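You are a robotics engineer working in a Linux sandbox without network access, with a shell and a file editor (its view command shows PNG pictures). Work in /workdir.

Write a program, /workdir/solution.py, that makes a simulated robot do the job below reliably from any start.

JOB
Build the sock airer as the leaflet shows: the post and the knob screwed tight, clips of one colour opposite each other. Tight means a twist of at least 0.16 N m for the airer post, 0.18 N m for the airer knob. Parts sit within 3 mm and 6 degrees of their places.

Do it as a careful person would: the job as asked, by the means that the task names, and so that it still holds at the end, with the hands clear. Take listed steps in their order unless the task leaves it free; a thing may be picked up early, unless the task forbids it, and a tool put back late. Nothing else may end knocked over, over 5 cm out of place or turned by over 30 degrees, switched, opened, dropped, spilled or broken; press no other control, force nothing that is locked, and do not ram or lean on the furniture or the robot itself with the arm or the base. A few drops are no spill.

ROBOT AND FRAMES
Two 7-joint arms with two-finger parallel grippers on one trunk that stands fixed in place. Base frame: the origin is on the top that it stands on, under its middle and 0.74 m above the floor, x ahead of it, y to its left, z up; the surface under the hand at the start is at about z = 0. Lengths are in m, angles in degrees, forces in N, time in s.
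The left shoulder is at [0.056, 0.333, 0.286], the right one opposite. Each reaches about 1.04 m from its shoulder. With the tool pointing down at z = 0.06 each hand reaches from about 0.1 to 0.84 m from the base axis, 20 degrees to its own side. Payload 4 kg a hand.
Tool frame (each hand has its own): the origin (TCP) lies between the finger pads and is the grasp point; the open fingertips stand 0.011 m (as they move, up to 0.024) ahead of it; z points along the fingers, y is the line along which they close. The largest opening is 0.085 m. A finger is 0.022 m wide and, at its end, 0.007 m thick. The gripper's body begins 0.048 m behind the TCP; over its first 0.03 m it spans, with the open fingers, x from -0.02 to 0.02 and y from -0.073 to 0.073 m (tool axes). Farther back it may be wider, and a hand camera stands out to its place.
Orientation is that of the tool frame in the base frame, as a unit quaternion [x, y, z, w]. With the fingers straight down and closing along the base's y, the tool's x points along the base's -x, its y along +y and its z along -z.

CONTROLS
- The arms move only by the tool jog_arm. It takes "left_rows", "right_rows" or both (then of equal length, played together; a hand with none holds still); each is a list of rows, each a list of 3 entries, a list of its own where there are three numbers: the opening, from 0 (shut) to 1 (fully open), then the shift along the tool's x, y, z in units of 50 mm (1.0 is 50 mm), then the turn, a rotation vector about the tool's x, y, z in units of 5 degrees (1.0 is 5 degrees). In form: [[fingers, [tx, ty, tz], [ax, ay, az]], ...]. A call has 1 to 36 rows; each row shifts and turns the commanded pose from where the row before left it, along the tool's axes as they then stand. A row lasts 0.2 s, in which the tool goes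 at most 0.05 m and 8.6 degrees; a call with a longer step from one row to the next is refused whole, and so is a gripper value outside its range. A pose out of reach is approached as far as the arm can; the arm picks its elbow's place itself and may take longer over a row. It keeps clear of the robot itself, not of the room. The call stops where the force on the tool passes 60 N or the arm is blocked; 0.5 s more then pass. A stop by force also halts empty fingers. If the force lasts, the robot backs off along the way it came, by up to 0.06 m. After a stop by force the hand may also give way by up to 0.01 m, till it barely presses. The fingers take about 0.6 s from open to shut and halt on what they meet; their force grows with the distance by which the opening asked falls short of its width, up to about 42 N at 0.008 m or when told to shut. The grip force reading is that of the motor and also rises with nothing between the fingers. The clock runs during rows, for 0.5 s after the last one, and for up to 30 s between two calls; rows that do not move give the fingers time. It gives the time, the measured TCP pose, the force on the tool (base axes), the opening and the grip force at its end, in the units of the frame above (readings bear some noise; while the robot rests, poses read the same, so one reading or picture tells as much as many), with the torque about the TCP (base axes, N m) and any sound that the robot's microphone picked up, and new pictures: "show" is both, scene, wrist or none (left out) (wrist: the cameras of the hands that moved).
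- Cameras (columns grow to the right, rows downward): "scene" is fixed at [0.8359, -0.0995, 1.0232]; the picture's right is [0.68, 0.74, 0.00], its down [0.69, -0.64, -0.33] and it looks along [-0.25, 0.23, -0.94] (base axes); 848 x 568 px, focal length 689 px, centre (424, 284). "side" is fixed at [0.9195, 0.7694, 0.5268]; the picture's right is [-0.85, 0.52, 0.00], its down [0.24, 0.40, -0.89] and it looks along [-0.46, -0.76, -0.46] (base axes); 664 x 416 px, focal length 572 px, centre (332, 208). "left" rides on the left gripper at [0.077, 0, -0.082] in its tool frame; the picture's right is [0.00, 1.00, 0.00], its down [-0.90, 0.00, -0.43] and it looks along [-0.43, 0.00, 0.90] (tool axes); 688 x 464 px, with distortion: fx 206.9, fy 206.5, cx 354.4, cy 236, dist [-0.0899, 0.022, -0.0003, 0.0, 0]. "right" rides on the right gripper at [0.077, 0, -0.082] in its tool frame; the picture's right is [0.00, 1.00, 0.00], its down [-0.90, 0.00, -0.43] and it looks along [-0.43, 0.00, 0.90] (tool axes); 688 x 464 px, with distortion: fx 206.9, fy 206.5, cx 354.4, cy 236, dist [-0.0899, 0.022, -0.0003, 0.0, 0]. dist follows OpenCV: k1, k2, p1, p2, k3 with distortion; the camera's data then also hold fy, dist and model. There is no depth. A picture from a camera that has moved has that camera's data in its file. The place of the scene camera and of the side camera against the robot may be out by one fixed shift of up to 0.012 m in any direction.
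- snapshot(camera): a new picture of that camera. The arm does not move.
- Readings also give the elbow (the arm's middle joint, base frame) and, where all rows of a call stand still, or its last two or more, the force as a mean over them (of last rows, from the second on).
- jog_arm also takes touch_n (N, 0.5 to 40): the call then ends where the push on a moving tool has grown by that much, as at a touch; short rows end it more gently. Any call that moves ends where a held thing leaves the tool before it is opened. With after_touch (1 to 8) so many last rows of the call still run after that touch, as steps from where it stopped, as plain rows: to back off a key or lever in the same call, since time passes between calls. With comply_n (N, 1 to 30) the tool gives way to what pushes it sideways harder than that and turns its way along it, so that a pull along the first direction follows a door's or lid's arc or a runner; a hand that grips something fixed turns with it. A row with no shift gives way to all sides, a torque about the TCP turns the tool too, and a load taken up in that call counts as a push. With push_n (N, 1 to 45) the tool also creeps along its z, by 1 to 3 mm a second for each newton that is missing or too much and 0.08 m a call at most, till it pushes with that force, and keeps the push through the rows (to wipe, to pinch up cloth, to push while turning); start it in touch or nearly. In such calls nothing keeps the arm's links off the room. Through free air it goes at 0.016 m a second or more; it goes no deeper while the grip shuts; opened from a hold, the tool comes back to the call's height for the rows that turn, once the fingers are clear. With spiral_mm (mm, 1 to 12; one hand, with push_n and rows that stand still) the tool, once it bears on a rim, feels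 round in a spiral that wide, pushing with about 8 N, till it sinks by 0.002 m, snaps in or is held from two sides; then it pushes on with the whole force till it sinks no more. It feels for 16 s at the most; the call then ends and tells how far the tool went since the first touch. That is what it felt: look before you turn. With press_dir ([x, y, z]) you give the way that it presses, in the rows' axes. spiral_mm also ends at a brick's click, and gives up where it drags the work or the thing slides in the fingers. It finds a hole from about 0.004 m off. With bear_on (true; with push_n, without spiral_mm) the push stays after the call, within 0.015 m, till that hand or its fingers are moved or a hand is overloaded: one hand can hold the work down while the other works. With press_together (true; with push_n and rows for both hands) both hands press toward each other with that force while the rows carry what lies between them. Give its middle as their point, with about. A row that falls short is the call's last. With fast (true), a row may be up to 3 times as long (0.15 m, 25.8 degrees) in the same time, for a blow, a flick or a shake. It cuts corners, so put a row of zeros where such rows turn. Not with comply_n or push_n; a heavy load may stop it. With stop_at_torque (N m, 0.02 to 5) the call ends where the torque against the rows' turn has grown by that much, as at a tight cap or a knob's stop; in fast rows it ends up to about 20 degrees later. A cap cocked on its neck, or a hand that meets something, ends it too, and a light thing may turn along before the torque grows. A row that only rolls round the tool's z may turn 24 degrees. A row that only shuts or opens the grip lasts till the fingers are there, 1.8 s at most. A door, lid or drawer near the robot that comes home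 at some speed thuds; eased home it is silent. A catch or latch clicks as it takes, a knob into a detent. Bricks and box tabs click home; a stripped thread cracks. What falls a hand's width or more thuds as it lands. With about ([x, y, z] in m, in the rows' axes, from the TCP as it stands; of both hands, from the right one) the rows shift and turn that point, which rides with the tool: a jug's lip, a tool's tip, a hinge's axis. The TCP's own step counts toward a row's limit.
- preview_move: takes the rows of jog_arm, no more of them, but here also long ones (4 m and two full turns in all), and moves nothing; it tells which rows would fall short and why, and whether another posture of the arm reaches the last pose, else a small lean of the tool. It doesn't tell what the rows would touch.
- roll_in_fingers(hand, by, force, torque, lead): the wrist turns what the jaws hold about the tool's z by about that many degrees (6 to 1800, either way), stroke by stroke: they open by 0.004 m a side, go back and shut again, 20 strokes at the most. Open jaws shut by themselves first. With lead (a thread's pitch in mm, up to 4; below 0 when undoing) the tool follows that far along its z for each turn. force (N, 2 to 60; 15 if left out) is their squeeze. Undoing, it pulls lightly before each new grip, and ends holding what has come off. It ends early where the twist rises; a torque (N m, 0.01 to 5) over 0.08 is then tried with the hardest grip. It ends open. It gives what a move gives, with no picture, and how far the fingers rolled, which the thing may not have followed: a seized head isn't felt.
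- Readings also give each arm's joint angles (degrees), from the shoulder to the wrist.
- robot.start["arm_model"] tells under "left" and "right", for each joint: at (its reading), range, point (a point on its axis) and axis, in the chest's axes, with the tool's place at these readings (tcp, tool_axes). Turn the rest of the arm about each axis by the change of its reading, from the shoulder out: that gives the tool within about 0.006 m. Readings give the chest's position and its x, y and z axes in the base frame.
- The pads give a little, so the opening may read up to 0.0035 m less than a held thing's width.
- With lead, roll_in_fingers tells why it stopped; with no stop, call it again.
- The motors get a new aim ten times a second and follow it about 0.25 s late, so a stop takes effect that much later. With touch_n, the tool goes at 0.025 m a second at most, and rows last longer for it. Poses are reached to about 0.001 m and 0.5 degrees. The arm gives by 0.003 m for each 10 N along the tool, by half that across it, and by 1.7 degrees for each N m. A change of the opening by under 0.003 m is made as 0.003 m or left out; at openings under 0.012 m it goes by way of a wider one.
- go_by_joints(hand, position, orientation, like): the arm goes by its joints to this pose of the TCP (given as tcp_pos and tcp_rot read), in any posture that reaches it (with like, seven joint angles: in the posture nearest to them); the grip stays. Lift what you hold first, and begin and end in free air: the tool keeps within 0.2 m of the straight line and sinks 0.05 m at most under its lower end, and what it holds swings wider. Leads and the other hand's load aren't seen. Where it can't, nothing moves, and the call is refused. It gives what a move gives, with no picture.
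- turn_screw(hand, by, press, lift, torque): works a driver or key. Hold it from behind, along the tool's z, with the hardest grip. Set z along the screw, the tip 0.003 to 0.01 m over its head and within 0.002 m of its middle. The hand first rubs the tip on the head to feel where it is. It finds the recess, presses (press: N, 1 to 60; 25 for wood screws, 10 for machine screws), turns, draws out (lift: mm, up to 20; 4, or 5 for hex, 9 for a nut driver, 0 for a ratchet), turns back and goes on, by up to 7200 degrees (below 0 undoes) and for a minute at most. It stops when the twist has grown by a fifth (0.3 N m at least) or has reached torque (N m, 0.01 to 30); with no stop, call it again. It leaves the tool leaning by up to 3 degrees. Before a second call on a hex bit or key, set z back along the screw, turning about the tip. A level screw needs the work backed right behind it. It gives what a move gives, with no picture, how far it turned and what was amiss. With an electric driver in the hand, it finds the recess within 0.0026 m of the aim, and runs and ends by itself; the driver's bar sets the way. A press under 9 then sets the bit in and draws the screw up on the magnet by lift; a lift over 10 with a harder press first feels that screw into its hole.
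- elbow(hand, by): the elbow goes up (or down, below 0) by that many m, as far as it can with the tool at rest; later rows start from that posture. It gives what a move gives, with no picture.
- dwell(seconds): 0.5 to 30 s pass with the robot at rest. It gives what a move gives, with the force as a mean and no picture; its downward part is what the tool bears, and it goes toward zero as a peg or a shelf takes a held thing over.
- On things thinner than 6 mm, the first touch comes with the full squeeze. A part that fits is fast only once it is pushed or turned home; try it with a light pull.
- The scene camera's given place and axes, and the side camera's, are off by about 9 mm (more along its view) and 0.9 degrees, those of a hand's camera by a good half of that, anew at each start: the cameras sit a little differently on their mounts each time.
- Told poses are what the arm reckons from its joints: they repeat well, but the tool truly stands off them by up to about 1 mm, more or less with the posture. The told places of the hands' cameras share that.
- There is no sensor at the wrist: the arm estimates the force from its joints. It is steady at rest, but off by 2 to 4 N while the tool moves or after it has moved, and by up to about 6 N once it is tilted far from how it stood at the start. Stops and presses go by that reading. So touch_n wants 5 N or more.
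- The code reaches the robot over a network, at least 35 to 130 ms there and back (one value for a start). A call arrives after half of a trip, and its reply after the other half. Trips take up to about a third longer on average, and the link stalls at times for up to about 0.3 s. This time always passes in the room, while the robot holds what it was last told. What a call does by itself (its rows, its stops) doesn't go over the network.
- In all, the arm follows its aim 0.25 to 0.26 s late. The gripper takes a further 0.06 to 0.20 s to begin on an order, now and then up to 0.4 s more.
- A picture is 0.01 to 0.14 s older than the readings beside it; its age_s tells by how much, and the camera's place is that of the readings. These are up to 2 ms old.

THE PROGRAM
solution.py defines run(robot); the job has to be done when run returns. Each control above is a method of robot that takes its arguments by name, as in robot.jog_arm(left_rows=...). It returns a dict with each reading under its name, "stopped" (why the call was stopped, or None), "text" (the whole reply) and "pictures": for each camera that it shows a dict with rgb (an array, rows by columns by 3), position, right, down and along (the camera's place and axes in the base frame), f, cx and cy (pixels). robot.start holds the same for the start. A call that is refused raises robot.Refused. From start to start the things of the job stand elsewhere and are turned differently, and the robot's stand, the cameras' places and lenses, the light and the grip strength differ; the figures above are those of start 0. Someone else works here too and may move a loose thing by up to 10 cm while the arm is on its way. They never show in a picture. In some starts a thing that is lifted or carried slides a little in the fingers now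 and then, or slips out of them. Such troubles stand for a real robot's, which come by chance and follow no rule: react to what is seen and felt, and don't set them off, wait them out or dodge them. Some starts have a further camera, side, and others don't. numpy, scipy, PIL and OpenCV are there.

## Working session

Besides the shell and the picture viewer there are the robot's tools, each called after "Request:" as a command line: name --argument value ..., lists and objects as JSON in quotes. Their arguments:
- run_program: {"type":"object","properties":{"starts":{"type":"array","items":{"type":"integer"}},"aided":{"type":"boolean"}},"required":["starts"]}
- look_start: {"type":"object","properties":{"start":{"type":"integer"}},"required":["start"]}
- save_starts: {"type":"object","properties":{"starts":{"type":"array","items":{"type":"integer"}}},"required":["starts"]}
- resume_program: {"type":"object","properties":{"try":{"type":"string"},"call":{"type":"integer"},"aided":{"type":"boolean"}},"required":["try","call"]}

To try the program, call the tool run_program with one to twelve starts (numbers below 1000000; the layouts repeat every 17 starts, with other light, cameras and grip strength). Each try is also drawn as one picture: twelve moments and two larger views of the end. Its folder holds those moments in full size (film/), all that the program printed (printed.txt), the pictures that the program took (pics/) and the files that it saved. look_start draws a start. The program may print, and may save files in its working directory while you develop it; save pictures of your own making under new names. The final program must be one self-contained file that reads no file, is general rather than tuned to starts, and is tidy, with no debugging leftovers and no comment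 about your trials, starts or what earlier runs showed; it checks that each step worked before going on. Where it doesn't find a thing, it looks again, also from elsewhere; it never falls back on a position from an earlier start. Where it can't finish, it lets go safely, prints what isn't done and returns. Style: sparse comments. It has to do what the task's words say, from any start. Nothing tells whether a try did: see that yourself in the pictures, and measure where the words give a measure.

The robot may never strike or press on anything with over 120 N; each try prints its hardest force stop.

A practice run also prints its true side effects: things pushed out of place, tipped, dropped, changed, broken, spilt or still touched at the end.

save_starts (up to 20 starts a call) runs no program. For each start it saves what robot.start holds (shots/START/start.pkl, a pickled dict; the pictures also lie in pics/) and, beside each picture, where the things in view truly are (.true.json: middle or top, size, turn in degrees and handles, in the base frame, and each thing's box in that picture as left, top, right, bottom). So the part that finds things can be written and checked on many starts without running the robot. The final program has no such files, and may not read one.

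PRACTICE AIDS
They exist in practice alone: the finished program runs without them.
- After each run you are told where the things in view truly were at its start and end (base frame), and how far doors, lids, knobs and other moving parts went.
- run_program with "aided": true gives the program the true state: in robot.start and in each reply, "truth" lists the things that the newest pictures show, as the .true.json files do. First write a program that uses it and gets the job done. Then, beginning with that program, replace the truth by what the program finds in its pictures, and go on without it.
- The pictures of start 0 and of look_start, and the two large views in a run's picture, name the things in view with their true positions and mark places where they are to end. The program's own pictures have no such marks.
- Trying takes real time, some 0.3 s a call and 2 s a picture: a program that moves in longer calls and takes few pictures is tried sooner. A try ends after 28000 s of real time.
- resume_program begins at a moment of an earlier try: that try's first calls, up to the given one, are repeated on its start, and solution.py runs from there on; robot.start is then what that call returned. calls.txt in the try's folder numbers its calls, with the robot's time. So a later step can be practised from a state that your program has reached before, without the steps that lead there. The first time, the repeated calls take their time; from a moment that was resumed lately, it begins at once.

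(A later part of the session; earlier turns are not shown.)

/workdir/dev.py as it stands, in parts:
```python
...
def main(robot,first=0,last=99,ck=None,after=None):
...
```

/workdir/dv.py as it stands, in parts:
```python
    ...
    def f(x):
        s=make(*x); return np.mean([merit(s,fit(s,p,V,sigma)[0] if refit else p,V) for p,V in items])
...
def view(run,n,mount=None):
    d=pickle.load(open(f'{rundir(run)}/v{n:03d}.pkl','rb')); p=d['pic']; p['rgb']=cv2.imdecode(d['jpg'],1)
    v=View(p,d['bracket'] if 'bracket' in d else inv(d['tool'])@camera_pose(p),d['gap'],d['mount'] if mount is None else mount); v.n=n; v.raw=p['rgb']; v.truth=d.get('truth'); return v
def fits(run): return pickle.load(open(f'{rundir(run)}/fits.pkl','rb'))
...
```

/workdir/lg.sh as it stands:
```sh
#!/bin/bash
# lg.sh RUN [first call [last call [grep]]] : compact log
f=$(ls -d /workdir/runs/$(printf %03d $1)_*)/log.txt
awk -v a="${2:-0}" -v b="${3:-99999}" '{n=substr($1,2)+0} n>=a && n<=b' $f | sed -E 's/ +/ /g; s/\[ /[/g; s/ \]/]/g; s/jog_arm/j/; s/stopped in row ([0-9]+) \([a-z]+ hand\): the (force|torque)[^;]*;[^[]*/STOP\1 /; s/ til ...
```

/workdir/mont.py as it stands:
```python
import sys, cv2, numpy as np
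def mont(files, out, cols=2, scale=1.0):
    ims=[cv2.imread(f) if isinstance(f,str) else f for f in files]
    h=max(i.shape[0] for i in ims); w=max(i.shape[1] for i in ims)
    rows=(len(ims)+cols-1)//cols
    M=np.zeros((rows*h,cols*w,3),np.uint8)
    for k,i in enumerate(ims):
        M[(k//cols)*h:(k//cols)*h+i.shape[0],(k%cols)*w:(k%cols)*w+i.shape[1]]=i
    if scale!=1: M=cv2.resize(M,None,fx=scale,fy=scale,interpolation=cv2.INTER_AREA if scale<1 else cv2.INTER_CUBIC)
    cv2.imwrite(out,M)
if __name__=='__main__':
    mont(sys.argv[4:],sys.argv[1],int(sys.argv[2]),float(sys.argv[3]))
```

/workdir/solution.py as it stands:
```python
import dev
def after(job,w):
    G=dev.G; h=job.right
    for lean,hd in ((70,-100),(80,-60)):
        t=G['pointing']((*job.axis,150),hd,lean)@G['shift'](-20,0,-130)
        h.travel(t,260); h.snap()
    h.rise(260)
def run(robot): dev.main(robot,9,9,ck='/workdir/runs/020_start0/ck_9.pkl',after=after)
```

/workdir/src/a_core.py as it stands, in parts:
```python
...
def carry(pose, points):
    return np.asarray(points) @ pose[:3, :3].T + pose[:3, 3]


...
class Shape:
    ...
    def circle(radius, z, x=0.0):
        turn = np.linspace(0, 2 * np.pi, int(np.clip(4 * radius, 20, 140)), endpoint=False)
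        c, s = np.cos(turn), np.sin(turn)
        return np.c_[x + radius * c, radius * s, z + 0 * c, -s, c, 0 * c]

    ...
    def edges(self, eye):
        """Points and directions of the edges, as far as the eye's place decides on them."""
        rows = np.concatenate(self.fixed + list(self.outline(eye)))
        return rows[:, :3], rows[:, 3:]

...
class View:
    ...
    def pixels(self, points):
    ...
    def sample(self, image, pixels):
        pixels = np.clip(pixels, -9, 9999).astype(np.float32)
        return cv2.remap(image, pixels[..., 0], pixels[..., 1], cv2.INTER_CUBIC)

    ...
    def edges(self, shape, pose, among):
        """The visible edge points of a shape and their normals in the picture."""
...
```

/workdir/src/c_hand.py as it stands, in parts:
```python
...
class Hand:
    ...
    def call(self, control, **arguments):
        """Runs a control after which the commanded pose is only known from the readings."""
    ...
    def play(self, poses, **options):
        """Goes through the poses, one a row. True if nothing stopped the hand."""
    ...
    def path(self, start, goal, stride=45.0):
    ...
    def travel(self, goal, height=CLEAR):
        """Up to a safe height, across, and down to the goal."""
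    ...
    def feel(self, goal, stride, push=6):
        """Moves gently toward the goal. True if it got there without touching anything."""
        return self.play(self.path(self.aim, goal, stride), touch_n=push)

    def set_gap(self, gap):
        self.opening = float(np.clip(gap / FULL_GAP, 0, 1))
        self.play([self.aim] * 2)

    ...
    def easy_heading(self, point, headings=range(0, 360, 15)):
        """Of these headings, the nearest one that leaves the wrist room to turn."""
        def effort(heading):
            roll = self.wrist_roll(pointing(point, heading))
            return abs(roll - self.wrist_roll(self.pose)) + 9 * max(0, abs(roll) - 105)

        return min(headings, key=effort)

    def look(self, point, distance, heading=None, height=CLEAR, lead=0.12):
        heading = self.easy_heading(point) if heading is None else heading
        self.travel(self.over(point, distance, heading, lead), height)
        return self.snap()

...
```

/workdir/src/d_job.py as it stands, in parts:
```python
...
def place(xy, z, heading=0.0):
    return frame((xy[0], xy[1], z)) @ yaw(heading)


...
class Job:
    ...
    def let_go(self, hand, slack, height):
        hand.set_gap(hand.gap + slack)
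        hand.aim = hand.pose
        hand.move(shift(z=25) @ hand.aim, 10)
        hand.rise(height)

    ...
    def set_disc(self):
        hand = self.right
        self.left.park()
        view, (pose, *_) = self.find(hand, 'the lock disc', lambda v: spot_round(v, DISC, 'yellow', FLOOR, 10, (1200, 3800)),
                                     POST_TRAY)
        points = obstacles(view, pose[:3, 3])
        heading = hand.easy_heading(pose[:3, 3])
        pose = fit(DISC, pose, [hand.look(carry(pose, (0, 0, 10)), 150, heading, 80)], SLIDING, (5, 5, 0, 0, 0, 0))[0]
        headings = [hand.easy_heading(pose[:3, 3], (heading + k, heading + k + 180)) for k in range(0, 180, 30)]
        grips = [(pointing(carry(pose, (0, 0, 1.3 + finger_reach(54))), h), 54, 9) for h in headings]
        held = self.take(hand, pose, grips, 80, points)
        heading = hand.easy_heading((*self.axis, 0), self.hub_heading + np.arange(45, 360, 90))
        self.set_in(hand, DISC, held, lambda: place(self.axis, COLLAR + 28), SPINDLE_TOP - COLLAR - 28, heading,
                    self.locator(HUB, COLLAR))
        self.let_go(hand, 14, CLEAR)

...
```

Request:
resume_program --try "020_start0" --call 263

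```text
start 0: the program crashed; ended at 506 s after 0 calls; force stops 0; side effects: none; picture: runs/021_start0/film.png
truly, at the start (base frame, m): airer foot middle [0.487, 0.071, 0.021], turned 154.0 degrees; airer hub middle [0.474, -0.193, 0.014], turned -112.0 degrees; airer arm middle [0.599, 0.263, 0.07], turned 86.0 degrees; orange sock clip middle [0.607, 0.364, 0.047], turned 86.0 degrees; airer arm middle [0.543, 0.267, 0.07], turned 86.0 degrees; blue sock clip middle [0.495, 0.372, 0.047], turned 86.0 degrees; airer arm middle [0.487, 0.271, 0.07], turned 86.0 degrees; orange sock clip middle [0.551, 0.368, 0.047], turned 86.0 degrees; airer arm middle [0.432, 0.275, 0.07], turned 86.0 degrees; blue sock clip middle [0.439, 0.376, 0.047], turned 86.0 degrees; lock disc middle [0.584, -0.175, 0.009], turned 90.0 degrees; airer post middle [0.521, -0.313, 0.019], turned 11.0 degrees; airer knob middle [0.584, -0.275, 0.023], turned 90.0 degrees; airer arm tray middle [0.518, 0.31, 0.037], turned 86.0 degrees; airer post tray middle [0.524, -0.225, 0.009], turned 90.0 degrees; sock airer leaflet middle [0.223, -0.042, 0.133], turned 94.0 degrees
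truly, at the end (base frame, m): airer foot middle [0.486, 0.071, 0.021], turned 154.0 degrees; airer hub middle [0.486, 0.07, 0.128], turned -73.0 degrees; airer arm middle [0.505, 0.009, 0.132], turned -73.0 degrees; orange sock clip middle [0.607, 0.364, 0.047], turned 86.0 degrees; airer arm middle [0.424, 0.052, 0.132], turned -163.0 degrees; blue sock clip middle [0.495, 0.372, 0.047], turned 86.0 degrees; airer arm middle [0.467, 0.132, 0.132], turned 107.0 degrees; orange sock clip middle [0.551, 0.368, 0.047], turned 86.0 degrees; airer arm middle [0.548, 0.09, 0.132], turned 17.0 degrees; blue sock clip middle [0.439, 0.376, 0.047], turned 86.0 degrees; lock disc middle [0.584, -0.175, 0.009], turned 90.0 degrees; airer post middle [0.486, 0.071, 0.1], turned -91.0 degrees; airer knob middle [0.584, -0.275, 0.023], turned 90.0 degrees; sock airer leaflet middle [0.223, -0.042, 0.133], turned 94.0 degrees; airer arm tray middle [0.519, 0.31, 0.037], turned 86.0 degrees; airer post tray middle [0.524, -0.225, 0.009], turned 90.0 degrees
Traceback (most recent call last):
  File "solution.py", line 1, in <module>
    import dev
ModuleNotFoundError: No module named 'dev'
```

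```bash
cd /workdir && sed -i '1s/.*/import sys; sys.path.insert(0,"\/workdir"); import dev/' solution.py
```

```text
(no output)
```

Request:
resume_program --try "020_start0" --call 263

```text
start 0: the program ran to its end; ended at 590 s after 49 calls; force stops 0; side effects: none; picture: runs/022_start0/film.png
truly, at the start (base frame, m): airer foot middle [0.487, 0.071, 0.021], turned 154.0 degrees; airer hub middle [0.474, -0.193, 0.014], turned -112.0 degrees; airer arm middle [0.599, 0.263, 0.07], turned 86.0 degrees; orange sock clip middle [0.607, 0.364, 0.047], turned 86.0 degrees; airer arm middle [0.543, 0.267, 0.07], turned 86.0 degrees; blue sock clip middle [0.495, 0.372, 0.047], turned 86.0 degrees; airer arm middle [0.487, 0.271, 0.07], turned 86.0 degrees; orange sock clip middle [0.551, 0.368, 0.047], turned 86.0 degrees; airer arm middle [0.432, 0.275, 0.07], turned 86.0 degrees; blue sock clip middle [0.439, 0.376, 0.047], turned 86.0 degrees; lock disc middle [0.584, -0.175, 0.009], turned 90.0 degrees; airer post middle [0.521, -0.313, 0.019], turned 11.0 degrees; airer knob middle [0.584, -0.275, 0.023], turned 90.0 degrees; airer arm tray middle [0.518, 0.31, 0.037], turned 86.0 degrees; airer post tray middle [0.524, -0.225, 0.009], turned 90.0 degrees; sock airer leaflet middle [0.223, -0.042, 0.133], turned 94.0 degrees
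truly, at the end (base frame, m): airer foot middle [0.486, 0.071, 0.021], turned 154.0 degrees; airer hub middle [0.486, 0.071, 0.128], turned -73.0 degrees; airer arm middle [0.504, 0.009, 0.132], turned -73.0 degrees; orange sock clip middle [0.607, 0.364, 0.047], turned 86.0 degrees; airer arm middle [0.424, 0.052, 0.132], turned -163.0 degrees; blue sock clip middle [0.495, 0.372, 0.047], turned 86.0 degrees; airer arm middle [0.467, 0.132, 0.132], turned 107.0 degrees; orange sock clip middle [0.551, 0.368, 0.047], turned 86.0 degrees; airer arm middle [0.547, 0.09, 0.132], turned 17.0 degrees; blue sock clip middle [0.439, 0.376, 0.047], turned 86.0 degrees; lock disc middle [0.485, 0.071, 0.154], turned 152.0 degrees; airer post middle [0.486, 0.071, 0.1], turned -90.0 degrees; airer knob middle [0.584, -0.275, 0.023], turned 90.0 degrees; airer post tray middle [0.524, -0.225, 0.009], turned 90.0 degrees; airer arm tray middle [0.519, 0.31, 0.037], turned 86.0 degrees; sock airer leaflet middle [0.223, -0.042, 0.133], turned 94.0 degrees

[312 t590 p7]     jog_arm r 4  [552.5 -43.8 260. ] F [4.6, 1.3, -1.8] Tz 0.51 w 67.60 q [-20  83 -76
```

```bash
cd /workdir && ./lg.sh 22 0 999 'fit|NOTE|touch|push|FAIL'; python3 dv.py 22 3 4 5 -5 -6 -7
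```

```text
[272 t517 p1] fit DISC [1] 0.76 [585.27 -175.2 3.56] hd 0.00 d [-0.48 0.55 -0.44 0. 0. 0.]
[276 t522 p2] fit DISC [2] 0.98 [585.18 -175.27 3.87] hd 0.00 d [-0.09 -0.07 0.3 0. 0. 0.]
[280 t527 p2] j r 7 {'touch_n': 7} [585. -175. 25.3] F [0.0, -0.3, 0.5] Tz -0.08 w 62.90 q [16 50 -1 84 1 46 -16] 
[286 t536 p3] fit HUB [3] 0.79 [486.68 70.25 117.85] hd 17.09 d [0.4 1.99 -0.15 0. 0. -0.14]
[286 t536 p3] fit DISC [3] 0.85 [449.99 -1.09 187.14] tilt 0.90 hd 62.00 d [-1.87 0.27 1.08 -0.3 -0.54 -0.01]
[286 t536 p3] fit DISC [3] 0.86 [450.08 -0.94 187.35] tilt 1.33 hd 62.01 d [-1.69 0.26 1.29 -0.36 -0.98 -0.01]
[289 t541 p3] j r 8 {'touch_n': 6} [487.6 72.5 182.4] F [-0.4, -0.6, 0.9] Tz 0.04 w 54.00 q [36 45 -16 64 12 73 12] 
[291 t542 p4] fit DISC [4] 0.83 [488.41 71.47 161.31] tilt 0.40 hd 61.82 d [-0.08 0.13 -0.01 0.2 0.29 -0.]
[291 t542 p4] fit DISC [4] 0.83 [488.32 71.31 161.09] tilt 0.61 hd 61.82 d [-0.26 0.14 -0.24 0.19 0.64 -0.]
[291 t542 p4] NOTE correct [-1.62 -1.31 -0.3]
[292 t545 p4] j r 11 {'touch_n': 6} [486.5 71.2 180.] F [-0.2, -0.4, 0.5] Tz -0.07 w 54.00 q [35 45 -16 64 12 73 12] 
[293 t550 p4] j r 18 {'touch_n': 6} [486.6 71.4 172.9] F [1.6, 2.4, 1.6] Tz -0.02 w 54.00 q [35 45 -16 66 12 71 12] 
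[294 t552 p4] j r 11 {'touch_n': 6} [486.3 71.5 169.9] F [-0.1, 0.1, 1.4] Tz -0.06 w 54.00 q [35 45 -16 66 12 70 12] STOP9 
[294 t552 p4] NOTE depth 2.60 STOP9 [-0.1 0.1 1.4] [0.22 0.31]
[295 t569 p4] j r 5 {'push_n': 8, 'spiral_mm': 2.5} [485.8 71.9 169.9] F [0.8, -1.0, 11.0] Tz -0.01 w 54.00 q [35 45 -16 66 12 70 11] 
[295 t569 p4] NOTE spiral 2.60 None [0.8 -1. 11.] [-0.28 0.71] right joints allow a turn about the tool's z of: [220.0, -190.0] | the right tool went since the first touch: [-0.0008, 0.0003, -0.0001]
[297 t570 p5] fit DISC [5] 0.82 [486.29 70.74 148.39] tilt 0.34 hd 61.81 d [-0.2 -0.02 -0.29 0.21 0.19 0.]
[297 t570 p5] fit DISC [5] 0.84 [486.19 70.56 148.12] tilt 0.14 hd 61.81 d [-0.4 -0.02 -0.55 0.19 0.6 0.]
[297 t570 p5] NOTE seen depth 2.39 0.34
```

View /workdir/view/a.png

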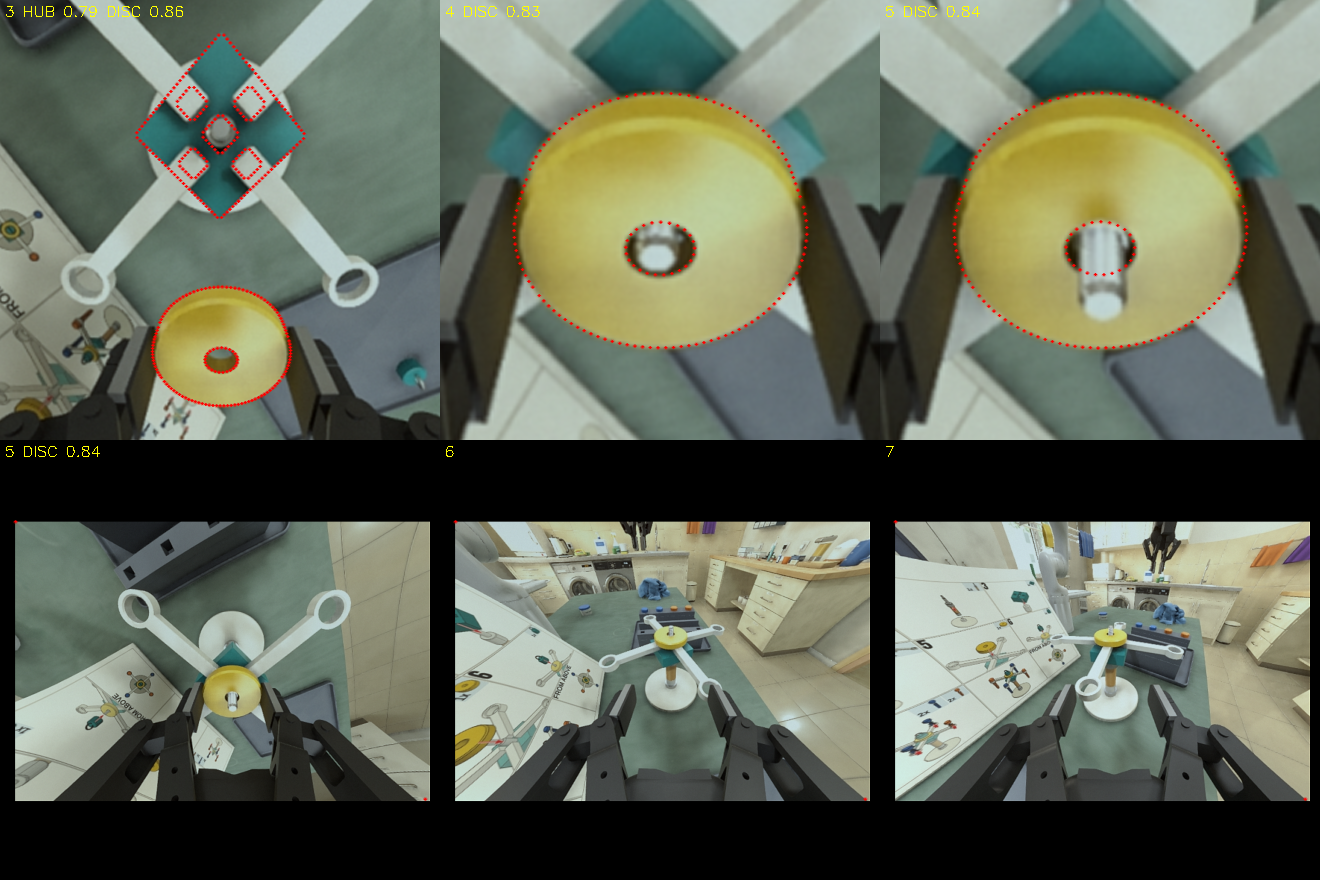

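```bash
cd /workdir && python3 - <<'E'
from dv import *
ims=[]
for n in (6,7):
    v=view(22,n); c=v.pixels([[486,70.5,145]])[0]
    im=cv2.getRectSubPix(v.rgb,(110,80),tuple(map(float,c))); im=cv2.resize(im,None,fx=6,fy=6,interpolation=cv2.INTER_CUBIC)
    im=np.clip(im,0,255).astype(np.uint8)[:,:,::-1].copy()
    p,s=fit(DISC,place((486,70.5),148),[v],(0.5,0.5,5,0,0,0),(0,0,5,0,0,0)); print(p[:3,3],s)
    ims.append(im)
mont(ims,'view/a.png',2)
E
ls runs/022_start0/pics runs/022_start0/film
```

```text
[485.78  70.45 149.49] 0.9424460431654677
[486.06  70.56 148.78] 0.9142857142857143
runs/022_start0/film:
00_505s.png
01_505s.png
02_532s.png
03_532s.png
04_532s.png
05_532s.png
06_569s.png
07_569s.png
08_569s.png
09_569s.png
10_590s.png
11_590s.png

runs/022_start0/pics:
308_right.json
308_right.png
312_right.json
312_right.png
323_right.json
323_right.png
328_right.json
328_right.png
335_right.json
335_right.png
344_right.json
344_right.png
349_right.json
349_right.png
```

View /workdir/view/a.png

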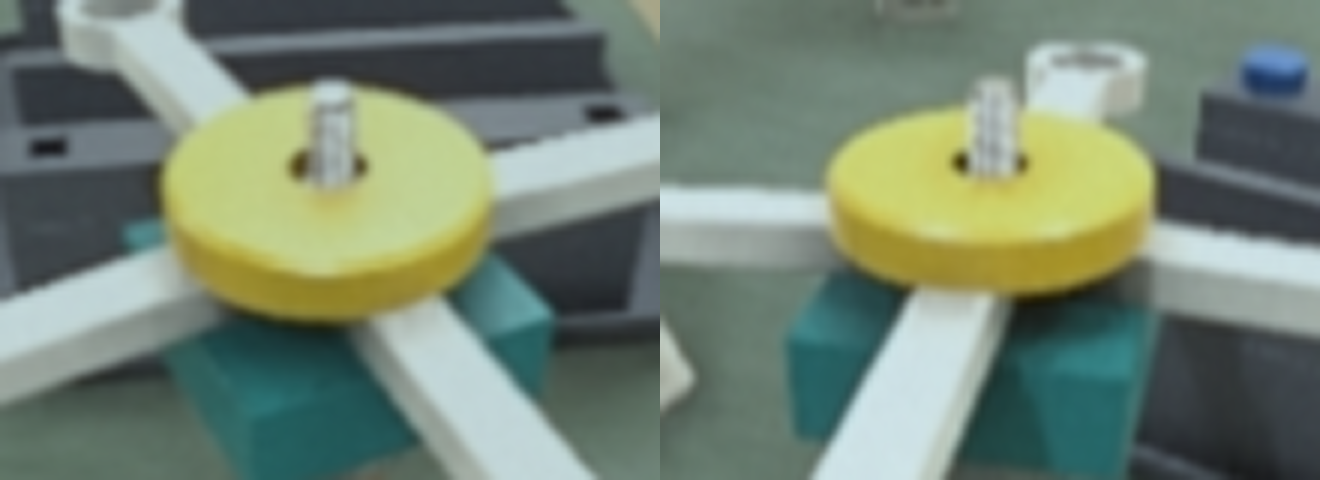

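```bash
cd /workdir && sed -i 's/COLLAR + 28/COLLAR + 30/g; s/COLLAR - 28/COLLAR - 30/' src/d_job.py && python3 - <<'E'
from dv import *
F=fits(20); ims=[]
for n in (28,33,38,43,29,34,30,35):
    v=view(20,n); p=[f[2] for f in F if f[0]=='ARM' and n in f[1]][0]
    c=v.pixels(carry(p,[[25,0,15]]))[0]
    im=cv2.getRectSubPix(v.rgb,(80,150),tuple(map(float,c))); im=cv2.resize(im,None,fx=4,fy=4,interpolation=cv2.INTER_CUBIC)
    im=np.clip(im,0,255).astype(np.uint8)[:,:,::-1].copy()
    for q in (v.pixels(v.edges(ARM,p,())[0])-c+(39.5,74.5)+.5)*4-.5: cv2.circle(im,(int(q[0]*16),int(q[1]*16)),12,(0,0,255),-1,cv2.LINE_AA,4)
    ims.append(im)
mont(ims,'view/a.png',4)
E
```

```text
(no output)
```

View /workdir/view/a.png

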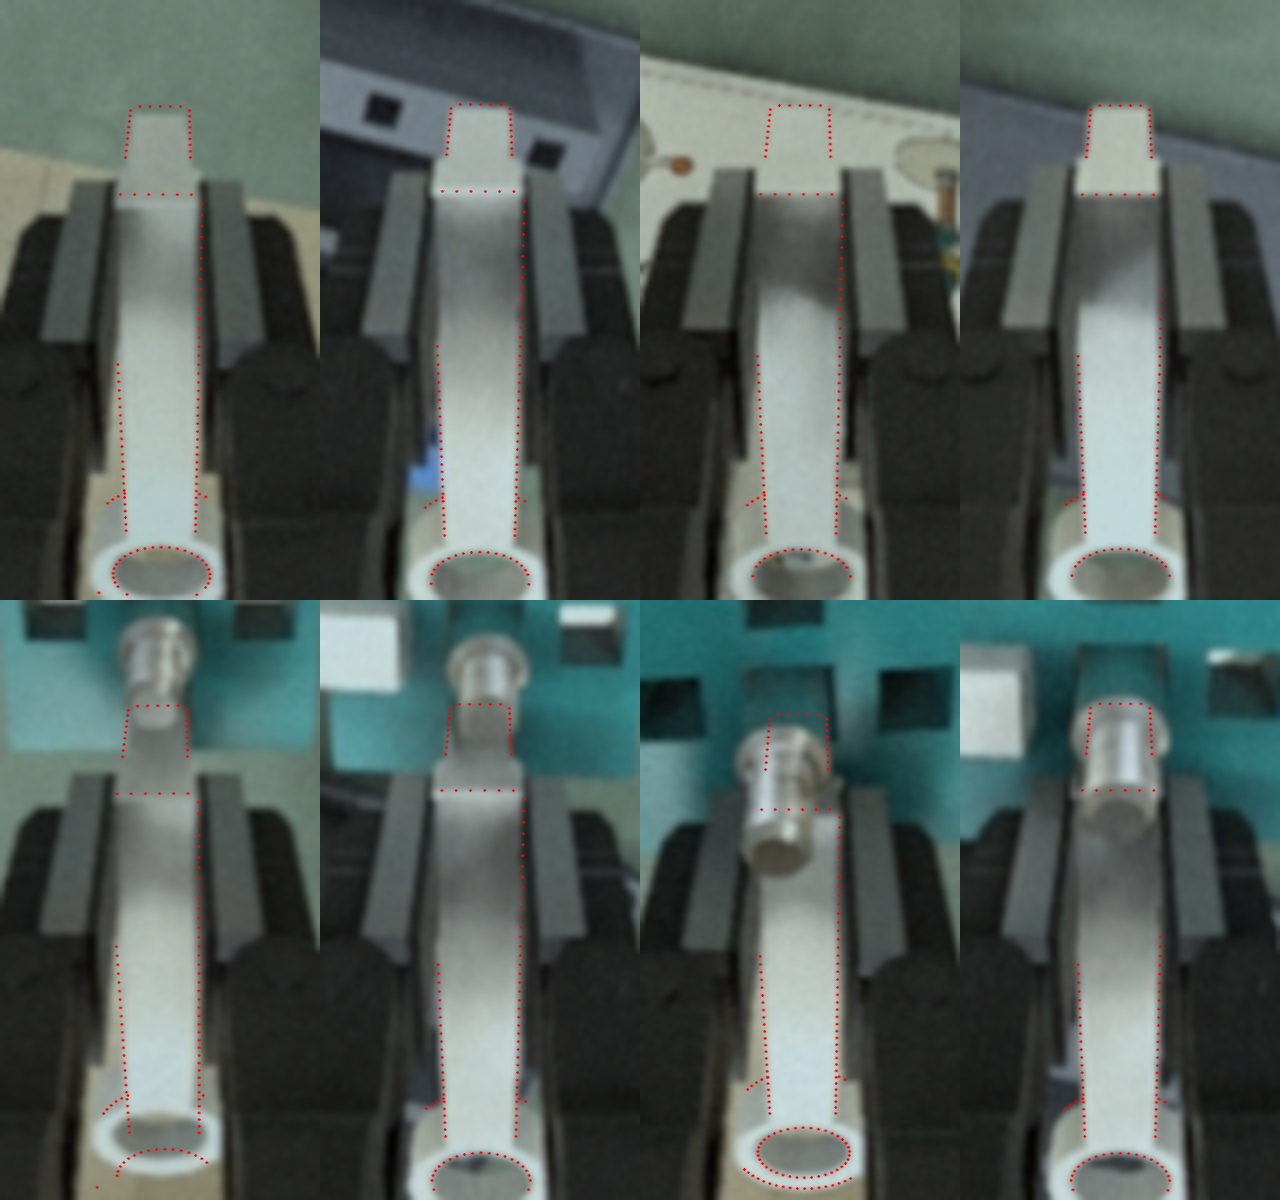

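```bash
cd /workdir
grep STEP runs/022_start0/log.txt; cat > solution.py <<'E'
import sys; sys.path.insert(0,"/workdir"); import dev
def run(robot): dev.main(robot,10,11,ck='/workdir/runs/022_start0/ck_10.pkl')
E
```

```text
[264 t0 p0] STEP 9
[301 t576 p5] STEP 10
```

Request:
resume_program --try "022_start0" --call 301

```text
start 0: the program ran to its end; ended at 735 s after 53 calls; force stops 0; side effects: none; picture: runs/023_start0/film.png
truly, at the start (base frame, m): airer foot middle [0.487, 0.071, 0.021], turned 154.0 degrees; airer hub middle [0.474, -0.193, 0.014], turned -112.0 degrees; airer arm middle [0.599, 0.263, 0.07], turned 86.0 degrees; orange sock clip middle [0.607, 0.364, 0.047], turned 86.0 degrees; airer arm middle [0.543, 0.267, 0.07], turned 86.0 degrees; blue sock clip middle [0.495, 0.372, 0.047], turned 86.0 degrees; airer arm middle [0.487, 0.271, 0.07], turned 86.0 degrees; orange sock clip middle [0.551, 0.368, 0.047], turned 86.0 degrees; airer arm middle [0.432, 0.275, 0.07], turned 86.0 degrees; blue sock clip middle [0.439, 0.376, 0.047], turned 86.0 degrees; lock disc middle [0.584, -0.175, 0.009], turned 90.0 degrees; airer post middle [0.521, -0.313, 0.019], turned 11.0 degrees; airer knob middle [0.584, -0.275, 0.023], turned 90.0 degrees; airer arm tray middle [0.518, 0.31, 0.037], turned 86.0 degrees; airer post tray middle [0.524, -0.225, 0.009], turned 90.0 degrees; sock airer leaflet middle [0.223, -0.042, 0.133], turned 94.0 degrees
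truly, at the end (base frame, m): airer foot middle [0.486, 0.071, 0.021], turned 154.0 degrees; airer hub middle [0.485, 0.071, 0.128], turned -74.0 degrees; airer arm middle [0.503, 0.009, 0.134], turned -74.0 degrees; orange sock clip middle [0.607, 0.364, 0.047], turned 86.0 degrees; airer arm middle [0.423, 0.054, 0.134], turned -164.0 degrees; blue sock clip middle [0.495, 0.372, 0.047], turned 86.0 degrees; airer arm middle [0.467, 0.134, 0.134], turned 106.0 degrees; orange sock clip middle [0.551, 0.368, 0.047], turned 86.0 degrees; airer arm middle [0.547, 0.089, 0.134], turned 16.0 degrees; blue sock clip middle [0.439, 0.376, 0.047], turned 86.0 degrees; lock disc middle [0.485, 0.071, 0.153], turned 141.0 degrees; airer post middle [0.486, 0.071, 0.1], turned -91.0 degrees; airer knob middle [0.486, 0.071, 0.177], turned 111.0 degrees; airer arm tray middle [0.519, 0.31, 0.037], turned 86.0 degrees; airer post tray middle [0.524, -0.225, 0.009], turned 90.0 degrees; thread tape reel middle [0.138, -0.507, 0.023], turned 90.0 degrees

[354 t735 p6]     jog_arm r 2  [ 450.3 -489.9  279.2] F [-0.5, -0.8, 0.9] Tz -0.05 w 45.20 q [  6  1
```

```bash
cd /workdir && ./lg.sh 23 0 999 'NOTE|touch|push|FAIL|roll|STEP|torque|fit (DISC|KNOB) \[[0-9]+\] 0.[6-9]' 330
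```

```text
[302 t0 p0] STEP 10
[309 t585 p2] fit KNOB [2] 0.81 [584.86 -275.27 3.98] hd 0.00 d [-1.64 -1.27 -0.02 0. 0. 0.]
[314 t592 p2] j r 7 {'touch_n': 7} [584.7 -275. 30.1] F [-0.1, -0.5, 0.9] Tz -0.15 w 41.60 q [3 48 -5 89 5 44 21] 
[320 t600 p3] fit DISC [3] 0.96 [486.03 70.57 148.95] hd 17.09 d [-0.53 0.49 0.95 0. 0. 0.]
[320 t600 p3] fit KNOB [3] 0.60 [448.53 2.18 186.79] tilt 0.21 hd 29.97 d [-1.28 -0.36 0.67 0.16 -0.07 -0.01]
[320 t600 p3] fit KNOB [3] 0.71 [447.95 1.06 186.03] tilt 0.92 hd 29.97 d [-2.34 -1.03 -0.08 -0.46 0.86 0.]
[323 t605 p3] j r 8 {'touch_n': 6} [487.9 72.6 203.2] F [0.4, -0.3, 1.7] Tz -0.06 w 30.00 q [36 43 -15 64 10 74 10] 
[325 t607 p4] fit KNOB [4] 0.73 [488.24 71.41 176.51] tilt 0.27 hd 29.62 d [-0.09 -0.06 -0.32 0.08 -0.11 0.]
[325 t607 p4] fit KNOB [4] 0.69 [488.2 71.32 176.25] tilt 0.47 hd 29.62 d [-0.17 -0.11 -0.57 0.2 -0.31 -0.]
[325 t607 p4] NOTE correct [-2.08 -0.81 0.49]
[326 t609 p4] j r 9 {'touch_n': 6} [484.9 72.7 202.3] F [-0.8, 0.2, 0.1] Tz -0.15 w 30.00 q [36 43 -15 64 10 73 10] 
[327 t614 p4] j r 18 {'touch_n': 6} [485.3 71.7 195.3] F [0.9, -1.7, 1.4] Tz -0.09 w 30.00 q [36 43 -15 65 10 72 10] 
[328 t616 p4] j r 10 {'touch_n': 6} [485.6 71.7 187.6] F [0.5, -0.2, 1.0] Tz -0.07 w 30.00 q [36 43 -15 66 10 71 10] STOP9 
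[328 t616 p4] NOTE depth -2.39 STOP9 [0.5 -0.2 1.] [-0.22 -0.09]
[330 t617 p5] fit KNOB [5] 0.71 [486.13 70.45 160.7] tilt 0.29 hd 29.51 d [0.07 0.03 -0.02 -0.22 0.19 -0.]
[330 t617 p5] fit KNOB [5] 0.73 [486.08 70.36 160.68] tilt 0.43 hd 29.51 d [-0.01 -0.03 -0.04 -0.35 0.38 0.]
[330 t617 p5] NOTE seen depth -2.30 0.29
[333 t621 p5] STEP 11
[337 t624 p6] fit DISC [6] 0.95 [486.04 70.96 149.11] hd 17.09 d [0.12 0.37 1.11 0. 0. 0.]
[342 t630 p6] j r 7 {'touch_n': 7} [486.1 71.2 189.6] F [-0.3, -0.6, 2.0] Tz -0.13 w 43.50 q [38 43 -11 65 8 73 -4] 
[344 t694 p6] roll_in_fingers r 0 {'by': 1440, 'force': 20, 'torque': 0.12, 'lead': 1.5} [485.8 71.3 187.4] F [-0.7, 0.1, 0.6] Tz -0.09 w 44.50 q [58 45 31 66 -23 75 -165] 
[344 t694 p6] NOTE roll [485.8 71.3 187.4] fingers rolled: 900.0 | strokes: 6
[345 t720 p6] roll_in_fingers r 0 {'by': 1440, 'force': 20, 'torque': 0.12, 'lead': 1.5} [485.6 71.5 187.2] F [-1.1, -0.8, 1.0] Tz -0.25 w 44.50 q [51 43 17 66 -12 73 -109] the twist at the wrist rose to the torque asked for
[345 t720 p6] NOTE roll [485.6 71.5 187.2] fingers rolled: 143.0 | strokes: 3 | stopped: the twist at the wrist rose to the torque asked for
[347 t725 p6] j r 36 {'stop_at_torque': 0.35} [485.7 71.6 187.2] F [1.6, -0.8, 0.6] Tz -0.23 w 29.60 q [52 43 19 66 -14 73 -118] STOP8 
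[347 t725 p6] NOTE tight -487.76 [1.6 -0.8 0.6] [0.34 -0.29 -0.26] [0.21 0.37 -0.23] STOP8 
```

```bash
cd /workdir && python3 - <<'E'
from dv import *
F=fits(23); ims=[]
for n in (2,3,4,5,6):
    v=view(23,n); L=[f for f in F if f[0]=='KNOB' and n in f[1]]; p=max(L,key=lambda f:f[3])[2] if L else place((486,71),160.7)
    c=v.pixels(carry(p,[[0,0,20]]))[0]
    im=cv2.getRectSubPix(v.rgb,(110,110),tuple(map(float,c))); im=cv2.resize(im,None,fx=4,fy=4,interpolation=cv2.INTER_CUBIC)
    im=np.clip(im,0,255).astype(np.uint8)[:,:,::-1].copy()
    for q in (v.pixels(v.edges(KNOB,p,())[0])-c+(54.5,54.5)+.5)*4-.5: cv2.circle(im,(int(q[0]*16),int(q[1]*16)),12,(0,0,255),-1,cv2.LINE_AA,4)
    ims.append(im)
mont(ims,'view/a.png',3)
E
```

```text
(no output)
```

View /workdir/view/a.png

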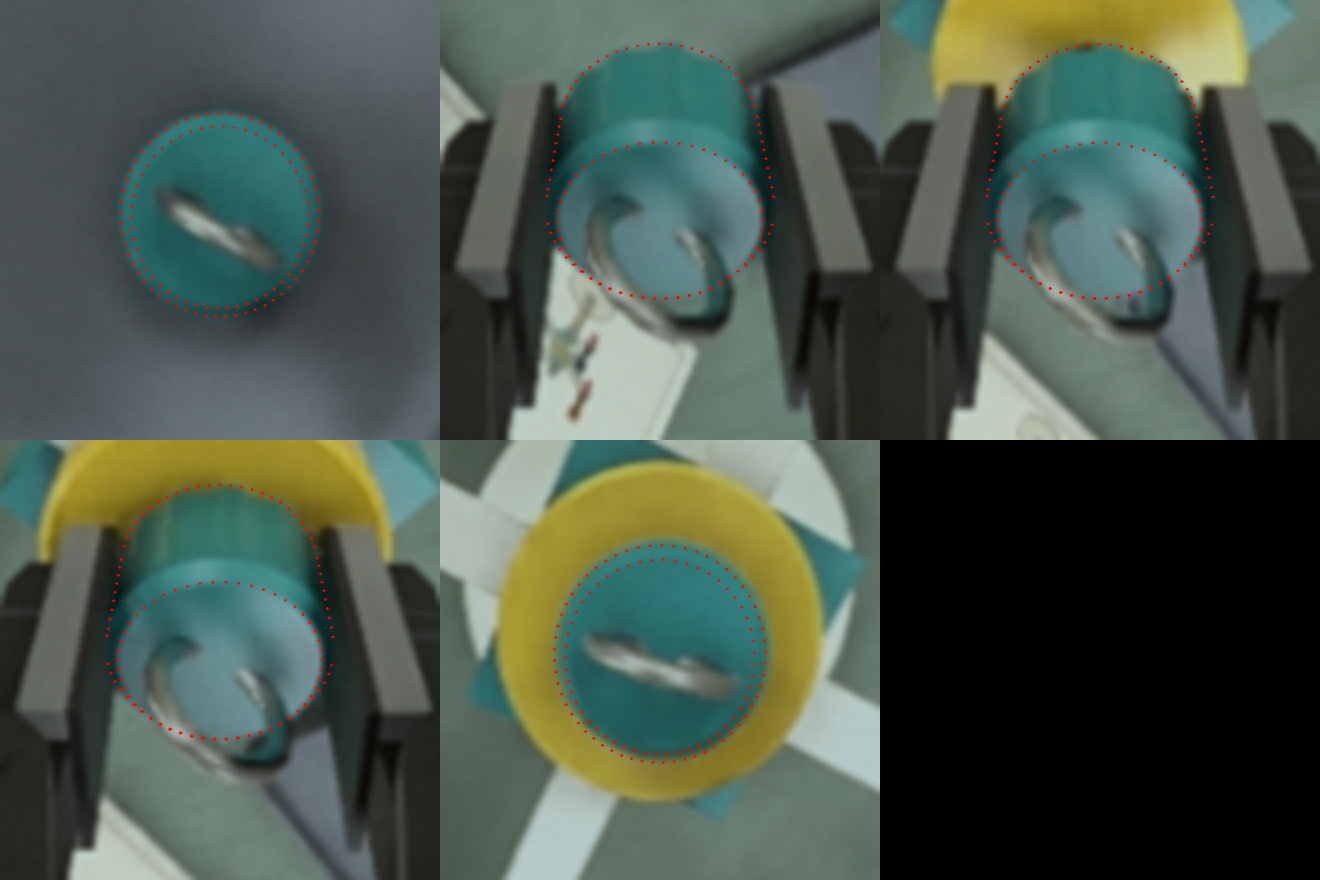

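```bash
cd /workdir && cat > solution.py <<'E'
import sys; sys.path.insert(0,"/workdir"); import dev, numpy as np
def after(job,w):
    G=dev.G; h=job.right; h.aim=h.pose; log=dev.log; yaw=G['yaw']; hd=G['heading_of']
    def rd(tag):
        h0=h.aim; h.call('dwell',seconds=0.5); h.aim=h0; log('NOTE',tag,'cmd',hd(h.aim),'is',hd(h.pose),'T',h.torque,'F',h.force,'gap',h.gap)
    h.opening=h.gap/85; rd('open')
    for a in (-3,3,3): h.play([h.aim@yaw(a)]); rd('free')
    h.set_gap(0); rd('shut')
    for i in range(14):
        h.play([h.aim@yaw(1.5),h.aim@yaw(3)]); rd(i)
    h.set_gap(44); rd('released')
    job.let_go(h,0,235)
    v=h.look((*job.axis,170),150,hd(h.pose))
def run(robot): dev.main(robot,99,99,ck='/workdir/runs/023_start0/ck_11.pkl',after=after)
E
```

```text
(no output)
```

Request:
resume_program --try "023_start0" --call 345

```text
start 0: the program ran to its end; ended at 769 s after 46 calls; force stops 0; side effects: none; picture: runs/024_start0/film.png
truly, at the start (base frame, m): airer foot middle [0.487, 0.071, 0.021], turned 154.0 degrees; airer hub middle [0.474, -0.193, 0.014], turned -112.0 degrees; airer arm middle [0.599, 0.263, 0.07], turned 86.0 degrees; orange sock clip middle [0.607, 0.364, 0.047], turned 86.0 degrees; airer arm middle [0.543, 0.267, 0.07], turned 86.0 degrees; blue sock clip middle [0.495, 0.372, 0.047], turned 86.0 degrees; airer arm middle [0.487, 0.271, 0.07], turned 86.0 degrees; orange sock clip middle [0.551, 0.368, 0.047], turned 86.0 degrees; airer arm middle [0.432, 0.275, 0.07], turned 86.0 degrees; blue sock clip middle [0.439, 0.376, 0.047], turned 86.0 degrees; lock disc middle [0.584, -0.175, 0.009], turned 90.0 degrees; airer post middle [0.521, -0.313, 0.019], turned 11.0 degrees; airer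 knob middle [0.584, -0.275, 0.023], turned 90.0 degrees; airer arm tray middle [0.518, 0.31, 0.037], turned 86.0 degrees; airer post tray middle [0.524, -0.225, 0.009], turned 90.0 degrees; sock airer leaflet middle [0.223, -0.042, 0.133], turned 94.0 degrees
truly, at the end (base frame, m): airer foot middle [0.485, 0.072, 0.021], turned 152.0 degrees; airer hub middle [0.485, 0.072, 0.128], turned -85.0 degrees; airer arm middle [0.49, 0.007, 0.134], turned -85.0 degrees; orange sock clip middle [0.607, 0.364, 0.047], turned 86.0 degrees; airer arm middle [0.42, 0.067, 0.134], turned -175.0 degrees; blue sock clip middle [0.495, 0.372, 0.047], turned 86.0 degrees; airer arm middle [0.476, 0.135, 0.134], turned 100.0 degrees; orange sock clip middle [0.551, 0.368, 0.047], turned 86.0 degrees; airer arm middle [0.549, 0.078, 0.134], turned 6.0 degrees; blue sock clip middle [0.439, 0.376, 0.047], turned 86.0 degrees; lock disc middle [0.485, 0.072, 0.153], turned 130.0 degrees; airer post middle [0.485, 0.072, 0.1], turned -102.0 degrees; airer knob middle [0.485, 0.072, 0.177], turned 78.0 degrees; airer arm tray middle [0.519, 0.31, 0.037], turned 86.0 degrees; sock airer leaflet middle [0.223, -0.042, 0.133], turned 94.0 degrees; airer post tray middle [0.524, -0.225, 0.009], turned 90.0 degrees

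[377 t768 p0]     jog_arm r 3  [514.3 122.1 237.5] F [-1.2, -0.4, -0.3] Tz -0.13 w 44.50 q [  53   5
```

```bash
cd /workdir && ./lg.sh 24 0 999 'NOTE|FAIL|crack|sound' 330
```

```text
[335 t724 p0] NOTE open cmd -254.48 is -254.48 T [0.15 0.05 -0.04] F [-1. -0.5 0.] gap 44.50
[337 t726 p0] NOTE free cmd -251.48 is -251.20 T [0.15 0.11 -0.04] F [-0.6 -0.3 0.9] gap 44.50
[339 t728 p0] NOTE free cmd -254.48 is -254.15 T [0.26 0.13 -0.03] F [0.2 -0.8 -0.5] gap 44.50
[341 t730 p0] NOTE free cmd -257.48 is -257.34 T [0.19 -0.16 -0.07] F [-1. -0.3 -1.3] gap 44.50
[343 t732 p0] NOTE shut cmd -257.48 is -257.25 T [0.23 -0.09 -0.05] F [-0.8 -0.8 -1.] gap 29.60
[345 t735 p0] NOTE 0 cmd -260.48 is -259.86 T [0.14 -0.1 0.08] F [-0.8 -0.1 -0.5] gap 29.60
[347 t737 p0] NOTE 1 cmd -263.48 is -262.71 T [0.15 -0.06 0.19] F [-0.3 0.3 0.] gap 29.30
[349 t739 p0] NOTE 2 cmd -266.48 is -265.87 T [0.11 -0.21 0.15] F [-1.1 0.1 1.3] gap 29.30
[351 t741 p0] NOTE 3 cmd -269.48 is -268.87 T [0.37 -0.21 0.22] F [-0.3 -1.2 1.] gap 29.30
[353 t743 p0] NOTE 4 cmd 87.53 is 88.22 T [0.09 -0.21 0.2] F [-0.7 0.2 0.] gap 29.30
[355 t745 p0] NOTE 5 cmd 84.53 is 85.06 T [0.26 0. 0.16] F [0.6 -0.4 0.6] gap 29.30
[357 t747 p0] NOTE 6 cmd 81.53 is 82.30 T [0.19 -0.1 0.11] F [-0.3 -0.4 0.3] gap 29.30
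[359 t749 p0] NOTE 7 cmd 78.53 is 79.45 T [0.22 -0.1 0.24] F [-0.5 -0.5 0.3] gap 29.30
[361 t751 p0] NOTE 8 cmd 75.53 is 76.35 T [0.25 -0.11 0.19] F [-0.7 -0.6 1.3] gap 29.30
[363 t753 p0] NOTE 9 cmd 72.53 is 73.33 T [0.41 -0.07 0.31] F [0. -1.2 0.2] gap 29.30
[365 t755 p0] NOTE 10 cmd 69.53 is 70.46 T [0.27 -0.19 0.33] F [-0.9 -0.5 -0.3] gap 29.30
[367 t757 p0] NOTE 11 cmd 66.53 is 67.57 T [0.07 -0.27 0.42] F [-1.6 0. 1.] gap 29.60
[369 t759 p0] NOTE 12 cmd 63.53 is 64.68 T [0.24 -0.11 0.49] F [-1.2 -1. -0.7] gap 29.60
[371 t761 p0] NOTE 13 cmd 60.53 is 61.59 T [0.2 0.06 0.53] F [-0.1 0.1 -0.6] gap 29.60
[373 t763 p0] NOTE released cmd 60.53 is 60.57 T [0.1 0.04 0.05] F [-0.3 0.2 0.] gap 44.50
```

```bash
cd /workdir
cat > solution.py <<'E'
import sys; sys.path.insert(0,"/workdir"); import dev, numpy as np, cv2
def after(job,w):
    G=dev.G; h=job.right; h.aim=h.pose; log=dev.log; yaw=G['yaw']; hd=G['heading_of']
    def rd(tag):
        h0=h.aim; T=[];H=[]
        for _ in range(2): r=h.call('dwell',seconds=1.0); T.append(h.torque[2]); H.append(hd(h.pose))
        h.aim=h0; t=w.snapshot(camera='scene').get('truth') if isinstance(tag,int) and tag%3==0 else None
        if isinstance(t,dict): t=t['things']
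        log('NOTE',tag,'cmd',hd(h.aim),'lag',np.array(H)-hd(h.aim),'T',np.array(T),'gap',h.gap,[(x['name'][6:],x['yaw']) for x in t or [] if x['name'] in('airer knob','airer post','airer foot','airer hub')])
    h.opening=h.gap/85
    job.let_go(h,0,235)
    v=h.look((*job.axis,190),130,lead=0)
    a,r=np.meshgrid(np.radians(np.arange(0,360,6)),np.arange(3,9.5,1.0))
    P=np.dstack([job.axis[0]+r*np.cos(a),job.axis[1]+r*np.sin(a),194+0*a])
    s=cv2.cvtColor(np.maximum(v.sample(v.rgb,v.pixels(P)),0),cv2.COLOR_RGB2HSV)[...,1]
    z=(-s*np.exp(2j*a)).mean(); ang=np.degrees(np.angle(z))/2; log('NOTE loop',ang,abs(z))
    head=h.easy_heading((*job.axis,0),(ang,ang+180))
    h.set_gap(24); t=G['pointing']((*job.axis,179+2+24.3),head); h.travel(G['shift'](z=25)@t); h.feel(t,2)
    rd('open'); h.set_gap(0); rd('shut')
    for i in range(13):
        h.play([h.aim@yaw(1.5),h.aim@yaw(3)]); rd(i)
    for i in range(12):
        h.play([h.aim@yaw(-1.5),h.aim@yaw(-3)]); rd(i)
    h.set_gap(24); rd('released')
def run(robot): dev.main(robot,99,99,ck='/workdir/runs/023_start0/ck_11.pkl',after=after)
E
```

```text
(no output)
```

Request:
resume_program --try "023_start0" --call 345 --aided true

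```text
start 0: the program ran to its end; ended at 852 s after 103 calls; force stops 0; side effects: none; picture: runs/025_start0/film.png
truly, at the start (base frame, m): airer foot middle [0.487, 0.071, 0.021], turned 154.0 degrees; airer hub middle [0.474, -0.193, 0.014], turned -112.0 degrees; airer arm middle [0.599, 0.263, 0.07], turned 86.0 degrees; orange sock clip middle [0.607, 0.364, 0.047], turned 86.0 degrees; airer arm middle [0.543, 0.267, 0.07], turned 86.0 degrees; blue sock clip middle [0.495, 0.372, 0.047], turned 86.0 degrees; airer arm middle [0.487, 0.271, 0.07], turned 86.0 degrees; orange sock clip middle [0.551, 0.368, 0.047], turned 86.0 degrees; airer arm middle [0.432, 0.275, 0.07], turned 86.0 degrees; blue sock clip middle [0.439, 0.376, 0.047], turned 86.0 degrees; lock disc middle [0.584, -0.175, 0.009], turned 90.0 degrees; airer post middle [0.521, -0.313, 0.019], turned 11.0 degrees; airer knob middle [0.584, -0.275, 0.023], turned 90.0 degrees; airer arm tray middle [0.518, 0.31, 0.037], turned 86.0 degrees; airer post tray middle [0.524, -0.225, 0.009], turned 90.0 degrees; sock airer leaflet middle [0.223, -0.042, 0.133], turned 94.0 degrees
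truly, at the end (base frame, m): airer foot middle [0.487, 0.071, 0.021], turned 155.0 degrees; airer hub middle [0.486, 0.071, 0.128], turned -55.0 degrees; airer arm middle [0.523, 0.017, 0.134], turned -55.0 degrees; orange sock clip middle [0.607, 0.364, 0.047], turned 86.0 degrees; airer arm middle [0.433, 0.034, 0.134], turned -145.0 degrees; blue sock clip middle [0.495, 0.372, 0.047], turned 86.0 degrees; airer arm middle [0.449, 0.124, 0.134], turned 125.0 degrees; orange sock clip middle [0.551, 0.368, 0.047], turned 86.0 degrees; airer arm middle [0.539, 0.108, 0.134], turned 35.0 degrees; blue sock clip middle [0.439, 0.376, 0.047], turned 86.0 degrees; lock disc middle [0.486, 0.071, 0.153], turned 160.0 degrees; airer post middle [0.487, 0.071, 0.1], turned -72.0 degrees; airer knob middle [0.487, 0.071, 0.177], turned 118.0 degrees; airer arm tray middle [0.519, 0.31, 0.037], turned 86.0 degrees; sock airer leaflet middle [0.223, -0.042, 0.133], turned 94.0 degrees; airer post tray middle [0.524, -0.225, 0.009], turned 90.0 degrees

[436 t852 p1] NOTE released cmd -241.51 lag [0.02 0.02] T [0. 0.] gap 23.90 []
```

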